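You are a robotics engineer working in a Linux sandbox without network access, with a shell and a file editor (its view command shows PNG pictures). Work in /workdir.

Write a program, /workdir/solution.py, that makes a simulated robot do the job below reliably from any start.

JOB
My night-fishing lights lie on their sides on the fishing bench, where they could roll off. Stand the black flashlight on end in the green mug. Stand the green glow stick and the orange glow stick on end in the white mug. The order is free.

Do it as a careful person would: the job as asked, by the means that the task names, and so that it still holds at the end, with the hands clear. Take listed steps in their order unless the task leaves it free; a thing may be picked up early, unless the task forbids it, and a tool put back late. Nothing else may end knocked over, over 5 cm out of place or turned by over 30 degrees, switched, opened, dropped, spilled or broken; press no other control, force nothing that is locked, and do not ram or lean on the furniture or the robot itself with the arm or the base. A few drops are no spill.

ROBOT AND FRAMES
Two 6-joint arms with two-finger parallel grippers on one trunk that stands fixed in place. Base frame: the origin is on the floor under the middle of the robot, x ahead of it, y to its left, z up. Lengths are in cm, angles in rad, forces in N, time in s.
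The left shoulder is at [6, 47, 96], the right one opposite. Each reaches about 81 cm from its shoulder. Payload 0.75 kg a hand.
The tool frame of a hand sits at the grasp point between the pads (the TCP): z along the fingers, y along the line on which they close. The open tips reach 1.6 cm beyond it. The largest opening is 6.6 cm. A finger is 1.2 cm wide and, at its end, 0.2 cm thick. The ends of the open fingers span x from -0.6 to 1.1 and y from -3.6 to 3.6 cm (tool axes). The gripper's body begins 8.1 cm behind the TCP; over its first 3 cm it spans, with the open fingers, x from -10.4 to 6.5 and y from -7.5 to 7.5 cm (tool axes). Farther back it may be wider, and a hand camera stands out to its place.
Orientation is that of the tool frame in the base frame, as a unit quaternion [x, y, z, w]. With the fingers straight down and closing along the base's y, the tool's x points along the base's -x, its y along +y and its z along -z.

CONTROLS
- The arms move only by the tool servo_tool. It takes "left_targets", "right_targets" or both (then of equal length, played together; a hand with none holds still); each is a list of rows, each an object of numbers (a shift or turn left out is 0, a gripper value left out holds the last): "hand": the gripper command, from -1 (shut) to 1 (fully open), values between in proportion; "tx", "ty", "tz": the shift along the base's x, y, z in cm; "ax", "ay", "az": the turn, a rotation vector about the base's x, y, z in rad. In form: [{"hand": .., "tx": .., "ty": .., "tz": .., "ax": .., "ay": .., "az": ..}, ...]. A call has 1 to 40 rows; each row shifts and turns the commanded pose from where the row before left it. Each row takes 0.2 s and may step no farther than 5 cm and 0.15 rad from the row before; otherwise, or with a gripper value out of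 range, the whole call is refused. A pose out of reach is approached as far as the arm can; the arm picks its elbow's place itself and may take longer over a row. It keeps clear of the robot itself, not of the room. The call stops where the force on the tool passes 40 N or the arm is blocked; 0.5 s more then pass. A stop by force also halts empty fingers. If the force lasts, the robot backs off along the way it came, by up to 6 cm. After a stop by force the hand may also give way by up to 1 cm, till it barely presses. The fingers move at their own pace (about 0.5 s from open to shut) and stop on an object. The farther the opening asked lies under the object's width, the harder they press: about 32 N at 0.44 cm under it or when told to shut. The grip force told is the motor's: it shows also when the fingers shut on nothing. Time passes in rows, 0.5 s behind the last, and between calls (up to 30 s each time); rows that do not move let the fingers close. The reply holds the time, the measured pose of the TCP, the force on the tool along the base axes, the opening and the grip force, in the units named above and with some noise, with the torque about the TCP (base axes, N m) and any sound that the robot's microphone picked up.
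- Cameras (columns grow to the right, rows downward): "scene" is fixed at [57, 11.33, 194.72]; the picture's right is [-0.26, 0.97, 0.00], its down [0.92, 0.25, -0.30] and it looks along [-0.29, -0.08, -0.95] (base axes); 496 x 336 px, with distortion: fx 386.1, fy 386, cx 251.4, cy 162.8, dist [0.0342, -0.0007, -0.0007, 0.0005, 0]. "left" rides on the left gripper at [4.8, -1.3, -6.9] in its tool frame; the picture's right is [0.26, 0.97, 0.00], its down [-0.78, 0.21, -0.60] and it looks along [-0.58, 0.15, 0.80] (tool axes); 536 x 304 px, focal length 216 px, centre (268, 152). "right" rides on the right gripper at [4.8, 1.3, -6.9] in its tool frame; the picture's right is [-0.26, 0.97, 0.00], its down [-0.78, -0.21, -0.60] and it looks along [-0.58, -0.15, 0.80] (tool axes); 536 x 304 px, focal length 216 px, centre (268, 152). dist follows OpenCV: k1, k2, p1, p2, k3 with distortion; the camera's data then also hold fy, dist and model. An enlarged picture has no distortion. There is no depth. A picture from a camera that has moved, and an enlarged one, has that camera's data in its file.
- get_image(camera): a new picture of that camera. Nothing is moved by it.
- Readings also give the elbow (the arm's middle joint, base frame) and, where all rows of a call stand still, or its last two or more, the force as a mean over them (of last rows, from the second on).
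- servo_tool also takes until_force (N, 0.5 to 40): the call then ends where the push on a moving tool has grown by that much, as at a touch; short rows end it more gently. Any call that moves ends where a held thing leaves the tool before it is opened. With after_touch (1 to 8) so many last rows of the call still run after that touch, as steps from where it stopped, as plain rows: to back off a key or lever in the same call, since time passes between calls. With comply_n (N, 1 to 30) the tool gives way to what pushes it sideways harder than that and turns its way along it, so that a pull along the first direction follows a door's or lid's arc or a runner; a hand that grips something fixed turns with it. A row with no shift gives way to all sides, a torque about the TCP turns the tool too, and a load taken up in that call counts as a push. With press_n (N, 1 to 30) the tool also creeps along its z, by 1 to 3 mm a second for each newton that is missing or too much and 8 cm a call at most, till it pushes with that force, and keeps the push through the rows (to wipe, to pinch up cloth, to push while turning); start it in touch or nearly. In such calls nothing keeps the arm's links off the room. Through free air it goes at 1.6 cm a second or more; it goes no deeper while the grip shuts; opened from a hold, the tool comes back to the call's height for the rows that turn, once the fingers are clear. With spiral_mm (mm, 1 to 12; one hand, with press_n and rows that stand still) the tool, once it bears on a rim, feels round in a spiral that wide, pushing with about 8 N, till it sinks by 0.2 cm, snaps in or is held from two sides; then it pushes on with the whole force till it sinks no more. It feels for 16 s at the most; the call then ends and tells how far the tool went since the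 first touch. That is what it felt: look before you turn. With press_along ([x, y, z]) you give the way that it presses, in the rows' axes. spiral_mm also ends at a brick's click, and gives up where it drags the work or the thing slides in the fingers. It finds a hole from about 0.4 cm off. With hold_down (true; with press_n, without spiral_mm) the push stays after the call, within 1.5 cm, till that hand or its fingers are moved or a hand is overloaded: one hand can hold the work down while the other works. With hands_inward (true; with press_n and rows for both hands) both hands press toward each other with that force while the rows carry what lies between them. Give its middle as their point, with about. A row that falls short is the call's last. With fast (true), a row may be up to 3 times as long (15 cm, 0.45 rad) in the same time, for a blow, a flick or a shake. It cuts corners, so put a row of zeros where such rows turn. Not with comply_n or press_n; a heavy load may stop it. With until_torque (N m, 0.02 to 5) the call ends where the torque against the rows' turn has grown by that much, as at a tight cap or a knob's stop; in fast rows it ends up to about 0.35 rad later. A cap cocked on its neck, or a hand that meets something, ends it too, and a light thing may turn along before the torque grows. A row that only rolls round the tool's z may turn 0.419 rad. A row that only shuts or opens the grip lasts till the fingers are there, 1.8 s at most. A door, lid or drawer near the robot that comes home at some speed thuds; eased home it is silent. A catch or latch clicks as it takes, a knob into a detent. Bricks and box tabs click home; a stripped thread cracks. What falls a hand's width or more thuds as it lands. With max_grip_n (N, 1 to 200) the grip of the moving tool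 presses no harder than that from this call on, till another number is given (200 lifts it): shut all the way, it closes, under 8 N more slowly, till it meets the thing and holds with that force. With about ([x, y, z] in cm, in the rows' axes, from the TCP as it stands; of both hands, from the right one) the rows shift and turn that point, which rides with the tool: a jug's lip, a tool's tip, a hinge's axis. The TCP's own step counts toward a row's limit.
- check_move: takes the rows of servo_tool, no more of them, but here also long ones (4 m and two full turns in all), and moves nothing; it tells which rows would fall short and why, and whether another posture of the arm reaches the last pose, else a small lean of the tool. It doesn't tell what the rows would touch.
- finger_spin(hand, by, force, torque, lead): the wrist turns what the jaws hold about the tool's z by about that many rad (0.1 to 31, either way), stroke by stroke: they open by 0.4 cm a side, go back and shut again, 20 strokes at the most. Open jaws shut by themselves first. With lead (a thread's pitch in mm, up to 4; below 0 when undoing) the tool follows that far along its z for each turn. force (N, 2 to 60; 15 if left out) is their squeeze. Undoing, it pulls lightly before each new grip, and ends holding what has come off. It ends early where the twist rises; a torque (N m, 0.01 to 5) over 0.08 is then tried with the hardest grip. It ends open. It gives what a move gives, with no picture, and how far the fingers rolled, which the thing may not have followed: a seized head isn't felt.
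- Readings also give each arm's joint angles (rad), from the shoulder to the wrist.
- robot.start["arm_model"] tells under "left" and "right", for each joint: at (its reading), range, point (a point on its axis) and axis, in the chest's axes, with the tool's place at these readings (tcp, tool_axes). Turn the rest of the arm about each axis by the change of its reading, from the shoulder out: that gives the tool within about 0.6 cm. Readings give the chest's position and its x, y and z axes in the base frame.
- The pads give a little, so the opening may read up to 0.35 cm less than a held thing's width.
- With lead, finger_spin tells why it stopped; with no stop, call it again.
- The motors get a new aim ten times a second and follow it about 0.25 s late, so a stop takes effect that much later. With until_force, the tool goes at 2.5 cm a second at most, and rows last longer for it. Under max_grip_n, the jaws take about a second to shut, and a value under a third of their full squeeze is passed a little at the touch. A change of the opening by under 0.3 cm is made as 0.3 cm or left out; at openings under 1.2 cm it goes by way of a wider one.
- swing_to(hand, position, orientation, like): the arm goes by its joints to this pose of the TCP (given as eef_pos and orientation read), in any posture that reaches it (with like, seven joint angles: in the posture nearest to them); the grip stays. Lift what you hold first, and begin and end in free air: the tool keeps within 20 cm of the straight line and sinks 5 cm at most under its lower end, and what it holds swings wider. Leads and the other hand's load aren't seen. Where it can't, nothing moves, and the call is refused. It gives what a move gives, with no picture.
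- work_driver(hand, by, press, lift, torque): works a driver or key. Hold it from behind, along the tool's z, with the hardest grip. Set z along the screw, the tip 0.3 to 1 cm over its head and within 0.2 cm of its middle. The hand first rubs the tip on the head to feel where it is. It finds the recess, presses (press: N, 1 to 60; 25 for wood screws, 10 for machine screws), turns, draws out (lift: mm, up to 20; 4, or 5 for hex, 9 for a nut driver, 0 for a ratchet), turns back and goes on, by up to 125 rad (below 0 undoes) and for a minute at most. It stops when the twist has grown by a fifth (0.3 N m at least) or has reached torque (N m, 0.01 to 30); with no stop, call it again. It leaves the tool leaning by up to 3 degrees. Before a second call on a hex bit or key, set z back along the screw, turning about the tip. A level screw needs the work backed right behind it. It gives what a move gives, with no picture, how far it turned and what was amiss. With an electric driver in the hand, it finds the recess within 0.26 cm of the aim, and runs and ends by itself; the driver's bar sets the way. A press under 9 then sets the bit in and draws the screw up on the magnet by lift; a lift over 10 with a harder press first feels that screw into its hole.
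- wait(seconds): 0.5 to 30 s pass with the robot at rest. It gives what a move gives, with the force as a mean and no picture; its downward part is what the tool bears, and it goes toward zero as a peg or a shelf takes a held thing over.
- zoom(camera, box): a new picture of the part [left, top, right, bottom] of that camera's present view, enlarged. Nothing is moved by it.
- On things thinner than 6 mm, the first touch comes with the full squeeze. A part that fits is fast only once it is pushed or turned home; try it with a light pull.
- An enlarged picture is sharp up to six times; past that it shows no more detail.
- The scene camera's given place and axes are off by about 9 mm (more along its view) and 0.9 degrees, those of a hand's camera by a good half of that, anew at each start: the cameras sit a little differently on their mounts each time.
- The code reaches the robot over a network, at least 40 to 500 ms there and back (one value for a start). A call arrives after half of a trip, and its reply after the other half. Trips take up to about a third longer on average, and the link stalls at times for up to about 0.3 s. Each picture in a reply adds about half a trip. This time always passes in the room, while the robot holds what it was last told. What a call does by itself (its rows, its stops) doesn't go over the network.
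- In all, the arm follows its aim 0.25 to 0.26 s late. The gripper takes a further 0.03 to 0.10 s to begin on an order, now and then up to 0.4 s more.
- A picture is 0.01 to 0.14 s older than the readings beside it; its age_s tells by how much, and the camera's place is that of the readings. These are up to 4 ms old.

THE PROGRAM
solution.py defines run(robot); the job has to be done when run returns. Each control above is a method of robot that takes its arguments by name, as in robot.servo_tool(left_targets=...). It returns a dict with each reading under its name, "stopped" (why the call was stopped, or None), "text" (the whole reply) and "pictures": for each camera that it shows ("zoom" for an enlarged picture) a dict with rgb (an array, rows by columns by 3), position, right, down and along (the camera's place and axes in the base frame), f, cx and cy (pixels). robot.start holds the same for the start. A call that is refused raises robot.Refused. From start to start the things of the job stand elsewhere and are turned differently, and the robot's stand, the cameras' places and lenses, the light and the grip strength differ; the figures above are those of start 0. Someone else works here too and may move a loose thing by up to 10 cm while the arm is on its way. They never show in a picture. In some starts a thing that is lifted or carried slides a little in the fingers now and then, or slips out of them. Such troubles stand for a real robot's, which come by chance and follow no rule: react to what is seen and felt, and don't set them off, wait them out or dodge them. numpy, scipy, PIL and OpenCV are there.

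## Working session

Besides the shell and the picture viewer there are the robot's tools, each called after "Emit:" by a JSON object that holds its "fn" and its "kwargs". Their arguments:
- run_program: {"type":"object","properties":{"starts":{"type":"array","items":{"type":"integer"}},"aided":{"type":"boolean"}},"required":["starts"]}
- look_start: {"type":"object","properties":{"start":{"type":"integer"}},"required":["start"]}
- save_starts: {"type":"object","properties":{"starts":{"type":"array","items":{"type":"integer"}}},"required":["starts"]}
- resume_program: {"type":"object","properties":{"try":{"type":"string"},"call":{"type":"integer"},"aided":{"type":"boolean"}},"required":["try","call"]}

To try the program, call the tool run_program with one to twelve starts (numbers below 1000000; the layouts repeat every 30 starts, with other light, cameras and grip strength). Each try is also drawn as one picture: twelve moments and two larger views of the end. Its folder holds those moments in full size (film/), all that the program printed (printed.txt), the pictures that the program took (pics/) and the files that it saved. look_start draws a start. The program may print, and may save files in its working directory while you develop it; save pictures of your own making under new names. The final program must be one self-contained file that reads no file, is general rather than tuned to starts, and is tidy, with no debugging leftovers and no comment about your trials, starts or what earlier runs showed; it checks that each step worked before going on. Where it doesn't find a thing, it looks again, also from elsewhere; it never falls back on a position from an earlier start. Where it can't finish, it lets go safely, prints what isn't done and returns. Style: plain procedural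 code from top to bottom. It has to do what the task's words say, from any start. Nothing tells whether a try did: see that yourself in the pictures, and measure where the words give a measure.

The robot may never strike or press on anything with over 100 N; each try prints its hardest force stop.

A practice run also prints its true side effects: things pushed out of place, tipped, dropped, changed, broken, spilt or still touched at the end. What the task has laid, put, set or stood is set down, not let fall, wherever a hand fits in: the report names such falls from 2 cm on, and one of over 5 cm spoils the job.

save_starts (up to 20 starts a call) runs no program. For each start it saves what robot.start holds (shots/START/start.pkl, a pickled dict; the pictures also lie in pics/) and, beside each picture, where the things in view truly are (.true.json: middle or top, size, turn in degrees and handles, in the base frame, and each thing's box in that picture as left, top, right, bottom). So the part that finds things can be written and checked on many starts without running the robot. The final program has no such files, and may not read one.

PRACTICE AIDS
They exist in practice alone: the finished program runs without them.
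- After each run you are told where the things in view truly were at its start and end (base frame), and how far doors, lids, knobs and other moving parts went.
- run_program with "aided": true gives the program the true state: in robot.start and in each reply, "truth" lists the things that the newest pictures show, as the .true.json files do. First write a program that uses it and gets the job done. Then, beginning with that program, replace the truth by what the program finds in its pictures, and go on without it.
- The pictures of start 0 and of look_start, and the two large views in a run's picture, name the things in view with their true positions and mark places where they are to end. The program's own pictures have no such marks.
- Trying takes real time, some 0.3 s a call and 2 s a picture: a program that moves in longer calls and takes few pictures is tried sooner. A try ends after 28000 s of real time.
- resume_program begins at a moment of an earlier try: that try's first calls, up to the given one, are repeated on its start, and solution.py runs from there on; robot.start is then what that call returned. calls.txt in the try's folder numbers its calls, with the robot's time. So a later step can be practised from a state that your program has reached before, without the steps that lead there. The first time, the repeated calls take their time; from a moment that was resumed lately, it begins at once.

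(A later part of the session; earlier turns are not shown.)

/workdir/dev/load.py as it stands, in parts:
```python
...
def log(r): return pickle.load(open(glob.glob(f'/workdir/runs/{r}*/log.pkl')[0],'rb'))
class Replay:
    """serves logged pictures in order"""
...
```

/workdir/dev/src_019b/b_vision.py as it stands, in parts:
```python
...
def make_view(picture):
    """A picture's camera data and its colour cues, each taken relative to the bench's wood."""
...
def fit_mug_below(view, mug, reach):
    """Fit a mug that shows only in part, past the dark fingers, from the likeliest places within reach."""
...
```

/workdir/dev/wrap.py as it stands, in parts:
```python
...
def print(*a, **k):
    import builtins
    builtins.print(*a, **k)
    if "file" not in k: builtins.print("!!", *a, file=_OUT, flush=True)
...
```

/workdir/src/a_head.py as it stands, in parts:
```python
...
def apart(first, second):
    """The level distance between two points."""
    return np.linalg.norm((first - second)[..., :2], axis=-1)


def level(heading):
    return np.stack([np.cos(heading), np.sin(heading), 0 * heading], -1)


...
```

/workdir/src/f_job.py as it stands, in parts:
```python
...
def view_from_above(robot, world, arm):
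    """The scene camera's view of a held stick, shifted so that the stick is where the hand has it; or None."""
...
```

```bash
cd /workdir && cat src/b_vision.py
```

```text
# ---------------------------------------------------------------- pictures

def ramp(value, low, high):
    return np.clip((value - low) / (high - low), 0, 1)


def camera_pose(picture):
    axes = np.column_stack([picture["right"], picture["down"], picture["along"]])
    return np.array(picture["position"], float), Rotation.from_matrix(axes).as_matrix()


def make_view(picture):
    """A picture's camera data and its colour cues, each taken relative to the bench's wood."""
    rgb = cv2.GaussianBlur(picture["rgb"].astype(np.float32), (0, 0), 0.6)
    greenish = np.log((rgb[..., 1] + 10) / (rgb[..., 0] + 10))
    clipped = rgb[..., :2].max(2) > 248
    # Where wood is overexposed, its red and green are restored from its blue.
    burnt = ramp(rgb[..., :1], 246, 252) * ramp(rgb[..., 2:], 238, 222)
    rgb += burnt * np.maximum(rgb[..., 2:] * np.float32([1.6, 1.38, 1]) - rgb, 0)
    logs = np.log(rgb + 10)
    r, g, b = logs.transpose(2, 0, 1)
    wood = (r - b > 0.3) & (r - b < 0.7) & (g < r) & (g > r - 0.3) & (r > 4.8)
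    wood_colour = np.median(logs[wood], 0) if wood.sum() > 500 else np.log([200, 170, 122])
    r, g, b = (logs - wood_colour.astype(np.float32)).transpose(2, 0, 1)
    bright, warm, cool = (r + g + b) / 3, r - b, (g + b) / 2 - r
    peak = np.maximum(r, g)
    vivid = ramp(np.where(clipped, np.maximum(peak, 0.1), peak) - b, 0.15, 0.8)
    stick = vivid * ramp(peak, -0.75, -0.45) * ramp(warm, -0.15, 0)
    # Seen along its length a stick looks pale, and only its hue tells it from wood, mug and fingers.
    lime = ramp(g - r + 0.5 * (g - b), 0.04, 0.4) * ramp(g - r, 0.05, 0.2)
    lime *= 1 - ramp(g - r, 0.35, 0.5) * ramp(warm, 0.1, -0.05)
    cues = {
        "flashlight": ramp(-bright, 0.25, 1.2) * ramp(g - r, 0.45, 0.3) * ramp(warm, 0.3, 0.1),
        "stick": stick,
        "green stick": np.maximum(lime, stick * clipped * ramp(greenish, -0.08, -0.02)),
        "orange stick": np.maximum(ramp(r - g, 0.03, 0.25), stick * clipped * ramp(greenish, -0.03, -0.1)),
        "green": ramp(g - r, 0.25, 0.45) * ramp(warm, 0.25, 0.1),
        "grey": ramp(warm, -0.12, -0.25) * ramp(g - r, 0.4, 0.28),
        "wood": ramp(cool, 0.16, 0.08) * ramp(warm, 0.4, 0.28) * ramp(g - r, 0.16, 0.08) * ramp(bright, -0.9, -0.7),
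        "cool": ramp(cool, 0.0, 0.28),
        "shade": -bright,
        "rough": ramp(cv2.morphologyEx(bright, cv2.MORPH_GRADIENT, np.ones((3, 3), np.uint8)), 0.15, 0.4),
    }
    return dict(picture, cues=cues, hidden=np.zeros(wood.shape, np.uint8), pose=camera_pose(picture))


def project(view, points):
    """Columns and rows at which points of the base frame show."""
    local = place(inverse(view["pose"]), points)
    depth = np.maximum(local[..., 2], 0.3)
    x, y = local[..., 0] / depth, local[..., 1] / depth
    if "dist" in view:
        k1, k2, p1, p2, k3 = view["dist"]
        rr = np.minimum(x * x + y * y, 2.0)
        scale = 1 + rr * (k1 + rr * (k2 + rr * k3))
        x, y = (x * scale + 2 * p1 * x * y + p2 * (rr + 2 * x * x),
                y * scale + 2 * p2 * x * y + p1 * (rr + 2 * y * y))
    return np.stack([view["cx"] - 0.5 + view["f"] * x, view["cy"] - 0.5 + view.get("fy", view["f"]) * y], -1)


def sample(image, pixels, outside=0.0):
    return map_coordinates(image, [pixels[..., 1], pixels[..., 0]], order=1, cval=outside, output=np.float32)


def hide(view, points, margin=3):
    """Mark the part of the view that a convex body covers."""
    hull = cv2.convexHull(np.clip(project(view, points), -1e4, 1e4).round().astype(np.int32))
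    cv2.fillConvexPoly(view["hidden"], hull, 1)
    cv2.polylines(view["hidden"], [hull], True, 1, 2 * margin + 1)


def silhouette(view, pose, corners, cue, count=100):
    """Points spread over a convex body's outline, with their outward directions in the picture."""
    pixels = project(view, place(pose, corners))
    order = cv2.convexHull(pixels.astype(np.float32), returnPoints=False).ravel()
    edges = pixels[np.roll(order, -1)] - pixels[order]
    ends = np.r_[0, np.cumsum(np.linalg.norm(edges, axis=1))]
    spots = np.interp((np.arange(count) + 0.5) / count * ends[-1], ends, np.arange(len(ends)))
    edge, part = spots.astype(int), (spots % 1)[:, None]
    first, second = corners[order[edge]], corners[np.roll(order, -1)[edge]]
    depths = [np.maximum(place(chain(inverse(view["pose"]), pose), c)[:, 2:], 0.3) for c in (first, second)]
    part = part * depths[0] / (part * depths[0] + (1 - part) * depths[1])
    outward = unit(edges[edge][:, ::-1] * [1, -1])
    return first + part * (second - first), outward, cue


def find_edges(view, pose, outline, reach):
    """Search across an outline for the steepest fall of its cue; gives offsets and weights."""
    points, outward, cue = outline
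    steps = np.arange(-reach - 1.5, reach + 1.6, 0.5)
    pixels = project(view, place(pose, points))[:, None] + steps[:, None] * outward[:, None]
    profile = sample(view["cues"][cue], pixels)
    covered = sample(view["hidden"], pixels, 1.0) > 0
    fall = np.where(covered[:, :-4] | covered[:, 4:], 0, profile[:, :-4] - profile[:, 4:])
    steps = steps[2:-2]
    best = 1 + np.argmax((fall * (1 - 0.3 * (steps / reach) ** 2))[:, 1:-1], 1)
    before, peak, after = (fall[np.arange(len(best)), best + k] for k in (-1, 0, 1))
    shift = np.clip(0.5 * (before - after) / np.minimum(before - 2 * peak + after, -1e-6), -1, 1)
    return steps[best] + 0.5 * shift, ramp(peak, 0.08, 0.3), ~covered[:, covered.shape[1] // 2]


def fit_pose(view, outlines, pose, shift_sd, turn_sd, reach):
    """Move a pose until its outlines lie on the picture's edges.

    shift_sd (base axes) and turn_sd (body axes) say how far it may be from the given pose.
    Gives the pose and the number of outline points on an edge, over all and over the unhidden ones.
    """
    def moved(x):
        return pose[0] + x[:3], pose[1] @ turn(x[3:])

    stiffness = 1 / np.r_[np.ones(3) * shift_sd, np.ones(3) * turn_sd]
    x = np.zeros(6)
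    for span in np.maximum(2.5, reach * 0.7 ** np.arange(9)):
        parts = outlines(moved(x))
        found = [find_edges(view, moved(x), part, span) for part in parts]
        points, outward = (np.vstack([part[k] for part in parts]) for k in (0, 1))
        offset, strength, visible = (np.concatenate([part[k] for part in found]) for k in range(3))

        def across(x):
            return np.sum(project(view, place(moved(x), points)) * outward, 1)

        goal = across(x) + offset
        for tolerance in (span, span / 2.5, span / 5, span / 5):
            miss = goal - across(x)
            slope = np.column_stack([(across(x + 1e-4 * e) - across(x)) / 1e-4 for e in np.eye(6)])
            weight = strength / (1 + (miss / tolerance) ** 2) / span ** 2
            x = x + np.linalg.solve(slope.T @ (weight[:, None] * slope) + np.diag(stiffness ** 2),
                                    slope.T @ (weight * miss) - stiffness ** 2 * x)
    on_edge = np.sum((strength > 0.3) & (abs(goal - across(x)) < 1.2))
    return moved(x), on_edge / len(points), on_edge / max(visible.sum(), 1)


def light_outline(view, pose, corners, cue):
    """A light's outline, with enough points on each end to tell where it is."""
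    points, outward, _ = silhouette(view, pose, corners, cue, 600)
    part = np.round(points[:, 2] / corners[:, 2].max() * 0.5001)
    groups = [group for group in (np.flatnonzero(part == end) for end in (-1, 0, 1)) if len(group)]
    counts = [max(18, len(group) // 8) for group in groups]
    chosen = np.concatenate([group[np.arange(count) * len(group) // count] for group, count in zip(groups, counts)])
    return points[chosen], outward[chosen], cue


def light_colour(view, name, cue, pose, grown):
    """The mean of a cue along a line that runs outside a light's outline, or inside it."""
    pixels = project(view, place(pose, light_outline(view, pose, light_corners(name, grown), cue)[0]))
    seen = sample(view["hidden"], pixels, 1.0) == 0
    return np.sum(sample(view["cues"][cue], pixels) * seen) / (seen.sum() + 4)


def light_contrast(view, name, cue, pose):
    return light_colour(view, name, cue, pose, -0.3) - light_colour(view, name, cue, pose, 0.6)


def fit_light(view, name, cue, guesses, shift_sd, tilt_sd, reach):
    """Fit a light's prism from the likeliest of some poses, turned both to a face and to an edge."""
    corners = light_corners(name)
    guesses = sorted(guesses, key=lambda pose: -light_contrast(view, name, cue, pose))
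    fits = [fit_pose(view, lambda at: [light_outline(view, at, corners, cue)], (pose[0], pose[1] @ turn(roll * UP)),
                     shift_sd, np.r_[np.ones(2) * tilt_sd, 0.15], reach)
            for pose in guesses[:2] for roll in (0, np.pi / LIGHTS[name]["sides"])]
    return max(fits, key=lambda fit: fit[1])


def nearby(pose, reach, angle):
    """Poses of a lying light all round a given one."""
    steps = np.linspace(-reach, reach, 7)
    return [(place(pose, [0, across, along]), turn(swivel * UP) @ pose[1])
            for across in steps for along in 1.5 * steps for swivel in (-angle, 0, angle)]


def fit_mug(view, pose, shift_sd, tilt_sd, reach):
    """Fit a mug by its outline and the edge of its floor; its frame is at the middle of the rim."""
    floor = ring(MUG_BORE) - UP * (MUG_RIM - MUG_FLOOR)

    def outlines(at):
        points, outward, cue = silhouette(view, at, floor, "shade", 50)
        eye = place(inverse(at), view["pose"][0])
        at_rim = points + (eye - points) * (points[:, 2:] / (points[:, 2:] - eye[2]))
        seen = np.linalg.norm(at_rim, axis=1) < MUG_BORE - 0.3
        return [silhouette(view, at, mug_corners(), "cool"), (points[seen], outward[seen], cue)]

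    return fit_pose(view, outlines, pose, shift_sd, [tilt_sd, tilt_sd, 1e-3], reach)


def fit_mug_below(view, mug, reach):
    """Fit a mug that shows only in part, past the dark fingers, from the likeliest places within reach."""
    dark = cv2.dilate((view["cues"]["flashlight"] > 0.9).astype(np.uint8), np.ones((7, 7), np.uint8))
    view = dict(view, hidden=view["hidden"] | dark)
    points, outward, _ = silhouette(view, mug, mug_corners(), "cool")
    off_handle = (points[:, 0] < 0) | (abs(points[:, 1]) > 1.2)
    steps = np.arange(-reach, reach, 0.15)
    shifts = np.array([shift for shift in itertools.product(steps, steps, [0]) if np.linalg.norm(shift) < reach])
    outline, bore, lip = (project(view, place(mug, line) + shifts[:, None])
                          for line in (points[off_handle], ring(MUG_BORE - 0.4, 100), ring(MUG_BORE + 0.2, 100)))
    pairs = [("cool", outline - span * outward[off_handle], outline + span * outward[off_handle]) for span in (2, 5)]
    score, fits = -0.5 * np.linalg.norm(shifts, axis=1), []
    for cue, inner, outer in pairs + [("shade", bore, lip)]:
        seen = sample(view["hidden"], inner, 1.0) + sample(view["hidden"], outer, 1.0) == 0
        contrast = sample(view["cues"][cue], inner) - sample(view["cues"][cue], outer)
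        score += np.sum((np.clip(contrast, -0.3, 0.5) - 0.1) * seen, 1)

    def outlines(at):
        return [silhouette(view, at, mug_corners(), "cool"), silhouette(view, at, ring(MUG_BORE), "shade", 50)]

    for _ in range(3):
        best = shifts[np.argmax(score)]
        score[np.linalg.norm(shifts - best, axis=1) < 0.5] = -np.inf
        fits.append(fit_pose(view, outlines, (mug[0] + best, np.eye(3)), [0.5, 0.5, 0.3], [0.035, 0.035, 1e-3], 5))
    return max(fits, key=lambda fit: fit[1])


def overhead(view, cue, height, area, cell):
    """A cue mapped onto a level plane, with the mask of what the camera sees of that plane."""
    x, y = np.meshgrid(np.arange(area[0], area[1], cell), np.arange(area[2], area[3], cell), indexing="ij")
    points = np.dstack([x, y, np.full(x.shape, height)])
    pixels = project(view, points)
    seen = (sample(view["hidden"], pixels, 1.0) == 0).astype(np.float32)
    return sample(view["cues"][cue], pixels) * seen, seen, points


def around(point, reach):
    return point[0] - reach, point[0] + reach, point[1] - reach, point[1] + reach


def mean_under(image, shape):
    return cv2.filter2D(image, -1, shape.astype(np.float32) / shape.sum(), borderType=cv2.BORDER_CONSTANT)


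def spot_lights(view, name, edge, count, cell=0.25):
    """The likeliest poses of a light of this kind lying on the bench: its colour in the midst of wood."""
    light = LIGHTS[name]
    colour, seen, points = overhead(view, light["cue"], BENCH + light["rest"], (edge + 0.5, *BENCH_AREA[1:]), cell)
    wood = overhead(view, "wood", BENCH + light["rest"], (edge + 0.5, *BENCH_AREA[1:]), cell)[0]
    grid = np.mgrid[-38:39, -38:39] * cell
    headings, scores = np.arange(0, np.pi, np.pi / 36), []
    for heading in headings:
        along = abs(grid[0] * np.cos(heading) + grid[1] * np.sin(heading)) - light["length"] / 2
        across = abs(grid[1] * np.cos(heading) - grid[0] * np.sin(heading)) - light["radius"]
        gap = np.maximum(along, across)
        body, border = gap < -0.15, (gap > 0.7) & (gap < 2.0)
        contrast = mean_under(colour, body) - mean_under(colour, border)
        scores.append(contrast * ramp(mean_under(wood, border) / (mean_under(seen, border) + 0.02), 0.45, 0.7))
    score, best, poses = np.max(scores, 0), np.argmax(scores, 0), []
    while len(poses) < count and score.max() > 0.2:
        at = np.unravel_index(np.argmax(score), score.shape)
        poses.append(lying(points[at], headings[best[at]]))
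        x, y, z = np.moveaxis(abs(place(inverse(poses[-1]), points)), -1, 0)
        score[(y < light["radius"] + 1.0) & (z < light["length"])] = 0
    return poses


def spot_mugs(view, area, count, cell=0.2):
    """The likeliest places of mug rims within an area: a bright lip round grey, in the midst of wood."""
    grey, seen, points = overhead(view, "grey", MUG_RIM, area, cell)
    wood, green, stick, shade = (overhead(view, cue, MUG_RIM, area, cell)[0]
                                 for cue in ("wood", "green", "stick", "shade"))
    radius, shade = np.hypot(*np.mgrid[-27:28, -27:28]) * cell, np.minimum(shade, 0.5)

    def band(image, inner, outer):
        shape = (radius >= inner) & (radius < outer)
        return mean_under(image, shape) / np.maximum(mean_under(seen * (1 - stick), shape), 0.45)

    lip = band(shade, 2.6, 3.3) - band(shade, MUG_BORE, MUG_RADIUS - 0.1)
    score = band(grey, 2.2, 3.5) * ramp(band(wood + green, 4.1, 5.0), 0.1, 0.9) * (0.5 + ramp(lip, -0.2, 0.4) / 2)
    spots = []
    while len(spots) < count and score.max() > 0.15:
        centre = points[np.unravel_index(np.argmax(score), score.shape)]
        spots.append(((centre, np.eye(3)), score.max()))
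        score[np.linalg.norm(points - centre, axis=2) < 2 * MUG_BORE] = 0
    return spots


def bench_edge(view):
    """The x of the bench's front edge."""
    wood, seen, points = overhead(view, "wood", BENCH, BENCH_AREA, CLUTTER_CELL)
    share = wood.sum(1) / (seen.sum(1) + 1)
    return points[np.argmax(share > 0.6 * share.max()), 0, 0]


def map_clutter(view, things):
    """Distance maps to whatever else covers the bench, split into big (tall) and small (low) things."""
    known = dict(view, hidden=view["hidden"].copy())
    for name, pose in things.items():
        if name in MUGS:
            hide(known, place(pose, mug_corners(1.3)))
            hide(known, place(pose, list(itertools.product((3, 8.5), (-1.5, 1.5), (0, -8)))))
        else:
            hide(known, place(pose, light_corners(name)), margin=5)
    wood, seen, points = overhead(view, "wood", CLUTTER_PLANE, CLUTTER_AREA, CLUTTER_CELL)
    rough, uncovered, _ = overhead(known, "rough", CLUTTER_PLANE, CLUTTER_AREA, CLUTTER_CELL)
    x, edge = points[..., 0], bench_edge(view)
    unknown = (seen > 0) & (uncovered > 0) & (x > edge + 3)
    other, rough = (((wood < 0.5) & unknown).astype(np.uint8), ((rough > 0.3) & unknown).astype(np.uint8))

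    def disc(radius):
        return cv2.getStructuringElement(cv2.MORPH_ELLIPSE, (int(radius / CLUTTER_CELL) * 2 + 1,) * 2)

    other = cv2.morphologyEx(other, cv2.MORPH_OPEN, disc(0.5))
    big = cv2.morphologyEx(cv2.morphologyEx(other, cv2.MORPH_CLOSE, disc(0.5)), cv2.MORPH_OPEN, disc(2.5))
    unseen = (seen == 0) & (x > edge + FRONT_STRIP)
    tall = (cv2.dilate(big | unseen, disc(5)) * other > 0) | unseen
    rough = cv2.morphologyEx(cv2.morphologyEx(rough, cv2.MORPH_CLOSE, disc(1.0)), cv2.MORPH_OPEN, disc(1.0))
    low = (rough > 0) | ((seen == 0) & (x > edge))

    def distance(mask):
        return CLUTTER_CELL * cv2.distanceTransform((~mask).astype(np.uint8), cv2.DIST_L2, 5)

    return dict(eye=view["pose"][0], origin=points[0, 0], edge=edge, tall=distance(tall), low=distance(low))
```

```bash
cd /workdir && cat src/d_motion.py src/e_survey.py
```

```text
# ---------------------------------------------------------------- moving the arms

def read_pose(reply, hand):
    return np.array(reply[f"{hand}_eef_pos"], float), Rotation.from_quat(reply[f"{hand}_orientation"]).as_matrix()


def make_arm(robot, hand):
    """An arm's state: its readings, its camera's mount and what is known of its errors.

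    twist turns the tool frame as read into the true one; lead is how far each joint's command is ahead
    within its play; held is the name of the light in the fingers and its pose in the tool frame.
    """
    pose = read_pose(robot.start, hand)
    mount = chain(inverse(pose), camera_pose(robot.start["pictures"][hand]))
    return dict(hand=hand, read=pose, width=robot.start[f"{hand}_width"], given_mount=mount, mount=mount,
                mount_fit=0.5, twist=np.eye(3), play=JOINT_PLAY, lead=np.zeros(6), held=None)


def tool_pose(arm):
    return arm["read"][0], arm["read"][1] @ arm["twist"]


def posture(arm):
    return joints_for(arm["hand"], [tool_pose(arm)])[0]


def steps_between(first, last, step):
    """Equal shifts and turns that lead from one pose to another."""
    shift, swing = last[0] - first[0], turn_vector(last[1] @ first[1].T)
    count = int(max(np.linalg.norm(shift) / step, np.linalg.norm(swing) / 0.13)) + 1
    return [(shift / count, swing / count)] * count


def rows_through(poses, step):
    """The rows that shift and turn the commanded pose through a run of poses."""
    return [dict(zip(("tx", "ty", "tz", "ax", "ay", "az"), np.concatenate(row).tolist()))
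            for first, last in zip(poses, poses[1:]) for row in steps_between(first, last, step)]


def send(robot, arm, rows):
    """Play rows on an arm; tells whether they ran to their end."""
    for first in range(0, len(rows), 40):
        reply = robot.servo_tool(**{f"{arm['hand']}_targets": rows[first:first + 40]})
        arm.update(read=read_pose(reply, arm["hand"]), width=reply[f"{arm['hand']}_width"], stop=reply["stopped"])
        if arm["stop"]:
            return False
    return True


def follow(robot, arm, poses, step=2.5, resumes=6):
    """Lead the tool along straight lines through poses, taking up each joint's play where it turns back."""
    path = [arm["read"]]
    for position, rotation in poses:
        for shift, swing in steps_between(path[-1], (position, rotation @ arm["twist"].T), step):
            path.append((path[-1][0] + shift, turn(swing) @ path[-1][1]))
    joints, leads = joints_for(arm["hand"], path), [arm["lead"]]
    for change in np.diff(joints, axis=0):
        leads.append(np.clip(leads[-1] + 8 * change, -arm["play"], arm["play"]))
    aims = list(zip(*arm_pose(arm["hand"], joints + leads - leads[0])[:2]))
    if not send(robot, arm, rows_through(aims, step + 0.5)):
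        arm["lead"] = np.zeros(6)
        by_friction = "force" in arm["stop"] and posture(arm)[2] < STIFF_ELBOW
        nearest = np.argmin(abs(joints_for(arm["hand"], poses) - posture(arm)).max(1))
        return by_friction and resumes > 0 and follow(robot, arm, poses[nearest:], step, resumes - 1)
    arm["lead"] = leads[-1]
    if abs(joints[-1] - joints[0]).max() < 0.15:
        taken_up = leads[-1] - leads[0] + joints[-1] - joints_for(arm["hand"], [arm["read"]])[0]
        reversed_ = abs(leads[-1] - leads[0]) > 1.6 * arm["play"]
        play = np.clip(0.4 * arm["play"] + 0.3 * abs(taken_up), 0.4 * JOINT_PLAY, 2 * JOINT_PLAY)
        arm["play"] = np.where(reversed_, play, arm["play"])
        arm["lead"] = np.clip(np.where(abs(leads[-1]) > 0.9 * abs(arm["play"]), 2 * leads[-1], leads[0] + taken_up),
                              -arm["play"], arm["play"])
    return True


def ease_off(robot, arm, lag):
    """Take back the part of the command by which it lies beyond the tool, so that nothing is pressed."""
    position, rotation, _ = arm_pose(arm["hand"], joints_for(arm["hand"], [arm["read"]])[0] + arm["lead"])
    send(robot, arm, rows_through([(position + lag, rotation), arm["read"]], 0.5))
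    arm["lead"] = np.zeros(6)


def go_to(robot, arm, pose, tolerance=0.25):
    """Go straight to a pose and correct what is left over; tells whether nothing held the tool up."""
    lag = np.zeros(3)
    for _ in range(3):
        if not follow(robot, arm, [pose], 1.0):
            return False
        miss = pose[0] - arm["read"][0]
        lag += miss
        if np.linalg.norm(lag) > 1.7:
            ease_off(robot, arm, lag)
            return False
        if np.linalg.norm(miss) < tolerance:
            break
    return True


def touch_down(robot, arm, pose, depth, way=-UP):
    """Lower the tool to a pose and on along a way, to a depth or till it stalls behind its command; then ease off."""
    aim, free, least_lag, stalled = pose[0][2], follow(robot, arm, [pose], 0.5), 0.1, False
    while free and aim > pose[0][2] - depth + 0.1 and arm["read"][0][2] - aim < least_lag + (0.4 if stalled else 0.9):
        position, rotation = tool_pose(arm)
        least_lag = min(least_lag, position[2] - aim)
        aim, free = aim - 0.25, follow(robot, arm, [(position - 0.25 * way / way[2], rotation)])
        stalled = position[2] - arm["read"][0][2] < 0.05
    if free:
        ease_off(robot, arm, UP * min(0.0, aim - arm["read"][0][2]))


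def swing(robot, world, arm, goal):
    """Take the arm through free air to a posture."""
    joints = plan_swing(world, arm["hand"], posture(arm), goal, arm["width"], arm["held"])
    return joints is not None and follow(robot, arm, list(zip(*arm_pose(arm["hand"], joints[1:])[:2])))


def set_fingers(robot, arm, opening):
    return send(robot, arm, [{"hand": float(np.clip(2 * opening / FULL_OPENING - 1, -1, 1))}])


def park(robot, world, arm):
    """Take an empty hand to its place out of the scene camera's view, by way of a rise if need be."""
    for _ in range(3):
        if swing(robot, world, arm, park_posture(arm["hand"])):
            break
        follow(robot, arm, [raised(backed(tool_pose(arm), 3), 4)])
    arm["twist"] = np.eye(3)

# ---------------------------------------------------------------- finding the things

def scene_view(robot, world, box=None):
    """A picture from the scene camera, or an enlarged part of it, with the parked hands masked."""
    if box is None:
        view = make_view(robot.get_image(camera="scene")["pictures"]["scene"])
    else:
        view = make_view(robot.zoom(camera="scene", box=box)["pictures"]["zoom"])
    view["pose"] = view["pose"][0] + world["scene_shift"], view["pose"][1]
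    for hand in SIDE:
        outline = np.vstack([ball[:3] + ring(ball[3] + 2, 8) for ball in hand_balls(hand, FULL_OPENING)])
        hide(view, place(park_pose(hand), outline))
    return view


def enlarge(robot, world, view, point):
    size = np.array(view["hidden"].shape[::-1])
    middle = np.clip(project(view, point), size / 8, size * 7 / 8)
    return scene_view(robot, world, np.r_[middle - size / 8, middle + size / 8].round().astype(int).tolist())


def hand_view(robot, arm):
    """A picture from a hand's camera, with the fingers masked."""
    view = make_view(robot.get_image(camera=arm["hand"])["pictures"][arm["hand"]])
    arm["read"] = chain(view["pose"], inverse(arm["given_mount"]))
    if arm["mount_fit"] < 0.85 and arm["width"] > FULL_OPENING - 0.1:
        calibrate_mount(view, arm)
    view["pose"] = chain(tool_pose(arm), arm["mount"])
    for side in (-1, 1):
        root = itertools.product((-3.6, 0.5), side * (arm["width"] / 2 + np.array([0.5, 5.0])), (-5.0, -8.0))
        for part in (finger_corners(side, arm["width"], -5.5), list(root)):
            hide(view, place(tool_pose(arm), part), margin=4)
    return view


def calibrate_mount(view, arm):
    """Find how the camera truly sits on the hand from where the open fingers show."""
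    def outlines(at):
        parts = [silhouette(view, at, finger_corners(side, arm["width"], -2.5), "flashlight", 120) for side in (-1, 1)]
        return [(points[points[:, 2] > -2.2], outward[points[:, 2] > -2.2], cue) for points, outward, cue in parts]

    tool, _, quality = fit_pose(view, outlines, arm["read"], 0.6, 0.01, 28)
    if quality > arm["mount_fit"]:
        arm.update(mount=chain(inverse(tool), view["pose"]), mount_fit=quality)


def note_mug(world, view, centre, taken=()):
    """Tell which mug it is that has its rim there, find its handle and note it; gives its name."""
    green, _, points = overhead(view, "green", MUG_RIM - 2, around(centre, 8), 0.2)
    name = "green mug" if green[apart(points, centre) < 8].mean() > 0.015 else "white mug"
    view = dict(view, hidden=view["hidden"].copy())
    hide(view, centre + mug_corners())
    headings = np.arange(72) * np.pi / 36
    pixels = project(view, centre - 1.5 * UP + np.arange(4.5, 7.4, 0.2)[:, None, None] * level(headings))
    seen = sample(view["hidden"], pixels, 1.0) == 0
    cover = (sample(view["cues"]["cool"], pixels) * seen).sum(0) / (seen.sum(0) + 1)
    score = sum(weight * np.roll(cover, by) for by, weight in ((-5, -1), (-1, 0.5), (0, 1), (1, 0.5), (5, -1)))
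    if name not in taken:
        if name in world["things"]:
            carry_along(world, name, centre)
        world["things"][name] = centre, turn(headings[np.argmax(score)] * UP)
    return name


def known_mugs(world):
    return [name for name in MUGS if name in world["things"]]


def find_mugs(robot, world, view):
    """Find the mugs in the scene camera's view, confirming each in an enlarged picture."""
    fits, noted = [], []
    for guess, score in spot_mugs(view, (bench_edge(view), *BENCH_AREA[1:]), 5):
        pose, share, _ = fit_mug(view, guess, [1, 1, 0.03], 0.01, 3)
        expected = any(np.linalg.norm(pose[0] - world["things"][name][0]) < 4 for name in known_mugs(world))
        fits.append((score + share + 0.3 * expected, pose))
    for score, pose in sorted(fits, key=lambda fit: -fit[0])[:2]:
        if score > 0.92:
            close = enlarge(robot, world, view, pose[0] - 3 * UP)
            noted.append(note_mug(world, close, fit_mug(close, pose, [1, 1, 0.03], 0.01, 6)[0][0], noted))


def carry_along(world, mug, centre):
    """Note a mug's new place, and that of the lights in it."""
    shift = centre - world["things"][mug][0]
    for name in [mug] + [name for name in world["standing"] if LIGHTS[name]["mug"] == mug]:
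        world["things"][name] = world["things"][name][0] + shift, world["things"][name][1]


def name_light(view, pose, cue):
    """Which light a fitted one is, by its colour."""
    if cue == "flashlight":
        return cue
    pixels = project(view, place(pose, np.linspace(-0.8, 0.8, 12)[:, None, None] * light_corners("green stick")))
    return max(("green stick", "orange stick"), key=lambda name: sample(view["cues"][name], pixels).sum())


def wood_around(world, view, name, pose, edge):
    """The share of wood in what shows of the bench round a lying light, past the mugs."""
    light, view = LIGHTS[name], dict(view, hidden=view["hidden"].copy())
    hide(view, place(pose, light_corners(name, 0.5)))
    for mug in known_mugs(world):
        hide(view, world["things"][mug][0] + mug_corners(0.5))
    wood, seen, points = overhead(view, "wood", BENCH + light["rest"], around(pose[0], 10), 0.25)
    _, across, along = np.moveaxis(abs(place(inverse(pose), points)), -1, 0)
    near = (across < light["radius"] + 2) & (along < light["length"] / 2 + 2) & (points[..., 0] > edge + 1.5)
    return wood[near].sum() / (seen[near].sum() + 1)


def find_lying(robot, world, view):
    """Find the lights that lie on the bench, confirming each in an enlarged picture.

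    Places in a mug are passed over, and so are those at which a hand has twice found nothing.
    """
    found, edge = {}, bench_edge(view)
    best = {name: 1.25 if name in world["placed"] else 1.0 for name in LIGHTS}
    for names in (["flashlight"], ["green stick", "orange stick"]):
        kind, cue = names[0], LIGHTS[names[0]]["cue"]
        fits = [fit_light(view, kind, cue, nearby(guess, 1.5, 0.12), [1, 1, 0.03], [0.1, 0.02], 3)
                for guess in spot_lights(view, kind, edge, 5)]
        for guess, share, _ in sorted(fits, key=lambda fit: -fit[1]):
            in_mug = any(apart(guess[0], world["things"][mug][0]) < MUG_RADIUS + 1 for mug in known_mugs(world))
            vacant = sum(apart(guess[0], spot) < 2 for spot in world["vacant"]) >= 2
            if share > 0.35 and not in_mug and not vacant and min(best[name] for name in names) < 1.4:
                close, guesses = enlarge(robot, world, view, guess[0]), nearby(laid_level(guess), 1.2, 0.1)
                pose, share, _ = fit_light(close, kind, cue, guesses, [0.6, 0.6, 0.03], [0.1, 0.02], 8)
                name, evidence = name_light(close, pose, cue), share + light_contrast(close, kind, cue, pose)
                evidence -= 1.5 * max(0.0, 0.85 - wood_around(world, close, kind, pose, edge))
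                if share > 0.45 and evidence > best[name]:
                    found[name], best[name] = laid_level(pose), evidence
    return found


def laid_level(pose, about=0.0):
    """A fitted light turned level about a point of its axis."""
    heading = np.arctan2(pose[1][1, 2], pose[1][0, 2])
    return lying(place(pose, about * UP) - about * level(heading), heading)


def survey(robot, world):
    """Map the bench from the scene camera; the mugs and what stands in them are kept where they don't show."""
    view = world["view"] = scene_view(robot, world)
    find_mugs(robot, world, view)
    found = find_lying(robot, world, view)
    world["standing"] = [name for name in world["standing"] if name not in found]
    world["things"] = {name: world["things"][name] for name in known_mugs(world) + world["standing"]} | found
    world["clutter"] = map_clutter(view, world["things"])


def locate_mug(arm, view, world, name, reach):
    """Find a mug in a hand's view, within reach of where it was; gives the middle of its rim or None.

    As the mug stands upright, its seeming tilt is the hand's error, and is taken out.
    """
    centre = world["things"][name][0]
    others = [world["things"][other][0] for other in known_mugs(world) if other != name]
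    fits = [fit_mug(view, (centre, np.eye(3)), [1, 1, 0.6], 0.05, 16)]
    if fits[0][1] < 0.4 or fits[0][2] < 0.7:
        fits += [fit_mug(view, pose, [1, 1, 0.6], 0.05, 10) for pose, _ in spot_mugs(view, around(centre, reach), 3)]
    fits = [(pose, share, quality) for pose, share, quality in fits
            if share > 0.24 and share * quality > 0.14 and all(np.linalg.norm(pose[0] - other) > 6 for other in others)]
    if not fits:
        return None
    mug = max(fits, key=lambda fit: fit[1] + fit[2])[0]
    fix, (position, rotation) = turn(np.cross(mug[1][:, 2], UP)), tool_pose(arm)
    arm["twist"] = arm["read"][1].T @ fix @ rotation
    view["pose"] = chain(tool_pose(arm), arm["mount"])
    return position + fix @ (mug[0] - position)


def look_down_on(robot, world, arm, point):
    """Take a hand's picture from above a point, or give None where the hand can't get."""
    hand = arm["hand"]
    x, y, _ = point - shoulder(hand)
    headings = 0, np.arctan2(y, x)
    for room, tilt, heading, distance in itertools.product((0.25, 0.05), (0, 0.25, 0.5), headings, (12, 17)):
        rotation = turn(heading * UP) @ turn([0, -tilt, 0]) @ park_pose(hand)[1]
        goal = joints_for(hand, [(np.r_[point[:2], MUG_RIM] - rotation @ [-5, 0, distance], rotation)])
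        if headroom(goal) > room and clearance(world, hand, goal, FULL_OPENING)[0] > 2.5:
            if swing(robot, world, arm, goal[0]):
                return hand_view(robot, arm)
    return None


def nearer_arm(arms, point):
    return arms["left" if point[1] > 0 else "right"]


def calibrate_scene(robot, world, arms):
    """Look at a mug with a hand, and shift the scene camera and its map so that both agree."""
    for name in known_mugs(world):
        arm = nearer_arm(arms, world["things"][name][0])
        view = look_down_on(robot, world, arm, world["things"][name][0])
        centre = None if view is None else locate_mug(arm, view, world, name, 12)
        park(robot, world, arm)
        if centre is not None and np.linalg.norm(centre - world["things"][name][0]) < 6:
            shift = (centre - world["things"][name][0]) * [1, 1, 0]
            world["scene_shift"] = world["scene_shift"] + shift
            world["things"] = {thing: (pose[0] + shift, pose[1]) for thing, pose in world["things"].items()}
            for key, change in ("eye", shift), ("origin", shift), ("edge", shift[0]):
                world["clutter"][key] = world["clutter"][key] + change
            return True
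    return False


def note_if_standing(arm, view, world, name):
    """Look for a light in its mug in a hand's view, and note how it stands there."""
    light = LIGHTS[name]
    centre = locate_mug(arm, view, world, light["mug"], 6)
    if centre is not None:
        carry_along(world, light["mug"], centre)
    centre = world["things"][light["mug"]][0]
    spots = np.vstack([np.zeros((1, 3)), ring(0.5, 6), ring(1, 12)]) * (MUG_BORE - light["radius"])
    depth = UP * (MUG_RIM - MUG_FLOOR)
    guesses = [upright(centre - depth + foot, unit(foot - top - depth), name) for foot in spots for top in spots]
    cue = "shade" if name == "flashlight" else name
    pose, _, quality = fit_light(view, name, cue, guesses, [0.7, 0.7, 0.3], 0.1, 12)
    inside = apart(pose[0], centre) < MUG_BORE and pose[1][2, 2] < -0.8
    top = project(view, place(pose, np.outer(np.linspace(-0.5, -0.17, 12) * light["length"], UP)))
    seen = sample(view["hidden"], top, 1.0) == 0
    if inside and quality > 0.3 and np.sum(sample(view["cues"][name], top) * seen) > 0.5 * max(seen.sum(), 5):
        world["things"][name] = pose
        world["standing"].append(name)
    return name in world["standing"]


def note_missing(view, world):
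    """Look on the bench in a hand's view for the things whose place isn't known, and note them."""
    edge = world["clutter"]["edge"]
    if len(known_mugs(world)) < len(MUGS):
        for guess, _ in spot_mugs(view, (edge, *BENCH_AREA[1:]), 3):
            pose, share, quality = fit_mug(view, guess, [1, 1, 0.3], 0.03, 10)
            if share > 0.4 and quality > 0.5:
                note_mug(world, view, np.r_[pose[0][:2], MUG_RIM], known_mugs(world))
    for name in LIGHTS:
        for guess in spot_lights(view, name, edge, 3) if name not in world["things"] else ():
            pose, share, _ = fit_light(view, name, name, nearby(guess, 1.5, 0.12), [1, 1, 0.5], [0.1, 0.05], 8)
            if share > 0.5 and share + light_contrast(view, name, name, pose) > 1.1:
                position, rotation = laid_level(pose)
                world["things"].setdefault(name, (np.r_[position[:2], guess[0][2]], rotation))


def search_by_hand(robot, world, arms):
    """Look with the hands for what the scene camera doesn't show: along the bench, then in the mugs.

    A light that was put into its mug is looked for there before it is believed to be elsewhere.
    """
    for y in (-35, -15, 12, 30):
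        if len(world["things"]) < len(MUGS) + len(LIGHTS):
            point = np.array([world["clutter"]["edge"] + 10, y, BENCH])
            arm = nearer_arm(arms, point)
            view = look_down_on(robot, world, arm, point)
            if view is not None:
                note_missing(view, world)
            park(robot, world, arm)
            world["clutter"] = map_clutter(scene_view(robot, world), world["things"])
    for name, light in LIGHTS.items():
        doubtful = name not in world["things"] or name in world["placed"]
        if doubtful and name not in world["standing"] and light["mug"] in world["things"]:
            point = world["things"][light["mug"]][0]
            arm = nearer_arm(arms, point)
            view = look_down_on(robot, world, arm, point)
            if view is not None:
                note_if_standing(arm, view, world, name)
            park(robot, world, arm)
```

```bash
cd /workdir && cat > dev/t_false.py <<'EOF'
"""false fits of fit_mug_below in the scene zoom when the mug is not within reach"""
import sys; exec(open('/workdir/dev/load.py').read()); out=[]
rng=np.random.default_rng(0)
for d in sorted(glob.glob(f'/workdir/runs/{sys.argv[1]}')):
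    L=pickle.load(open(d+'/log.pkl','rb')); S=pickle.load(open(d+'/states.pkl','rb'))
    base=[make_view(l[2]['pictures']['scene']) for l in L[1:8] if l[0]=='get_image'][0]
    for s in [s for s in S if s['fn']=='view_from_above'][::2]:
        i,arm=s['i'],s['arm']; W=dict(things=s['things'],scene_shift=s['shift'],view=base)
        v=view_from_above(Replay(L,i),W,arm)
        if v is None: continue
        mug=W['things']['white mug']
        for k in range(3):
            m=(mug[0]+rng.uniform(6,10)*level(rng.uniform(0,6.3)),mug[1])
            pose,sh,q=fit_mug_below(v,m,4.5)
            e=apart(pose[0],mug[0]); g=apart(pose[0],W['things']['green mug'][0])
            out.append((sh,q,e,g))
out=np.array(out); bad=out[(out[:,2]>1.5)]
print(len(out),len(bad)); print(np.round(bad[np.argsort(-bad[:,0]*bad[:,1])][:15],2))
EOF
timeout 550 python dev/t_false.py '021*'
```

```text
84 82
[[ 0.09  0.22  4.52 30.48]
 [ 0.09  0.22  4.52 30.49]
 [ 0.1   0.18  8.67 24.5 ]
 [ 0.11  0.16  4.24 33.39]
 [ 0.11  0.15  5.74 29.  ]
 [ 0.11  0.15  5.75 29.  ]
 [ 0.03  0.57  9.11 38.24]
 [ 0.07  0.22  8.44 25.74]
 [ 0.03  0.5  10.65 27.4 ]
 [ 0.09  0.15  5.85 23.14]
 [ 0.09  0.13  5.87 35.36]
 [ 0.04  0.3   8.16 27.73]
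 [ 0.07  0.15  9.44 24.96]
 [ 0.09  0.09  5.87 24.6 ]
 [ 0.07  0.1   3.71 32.25]]
```

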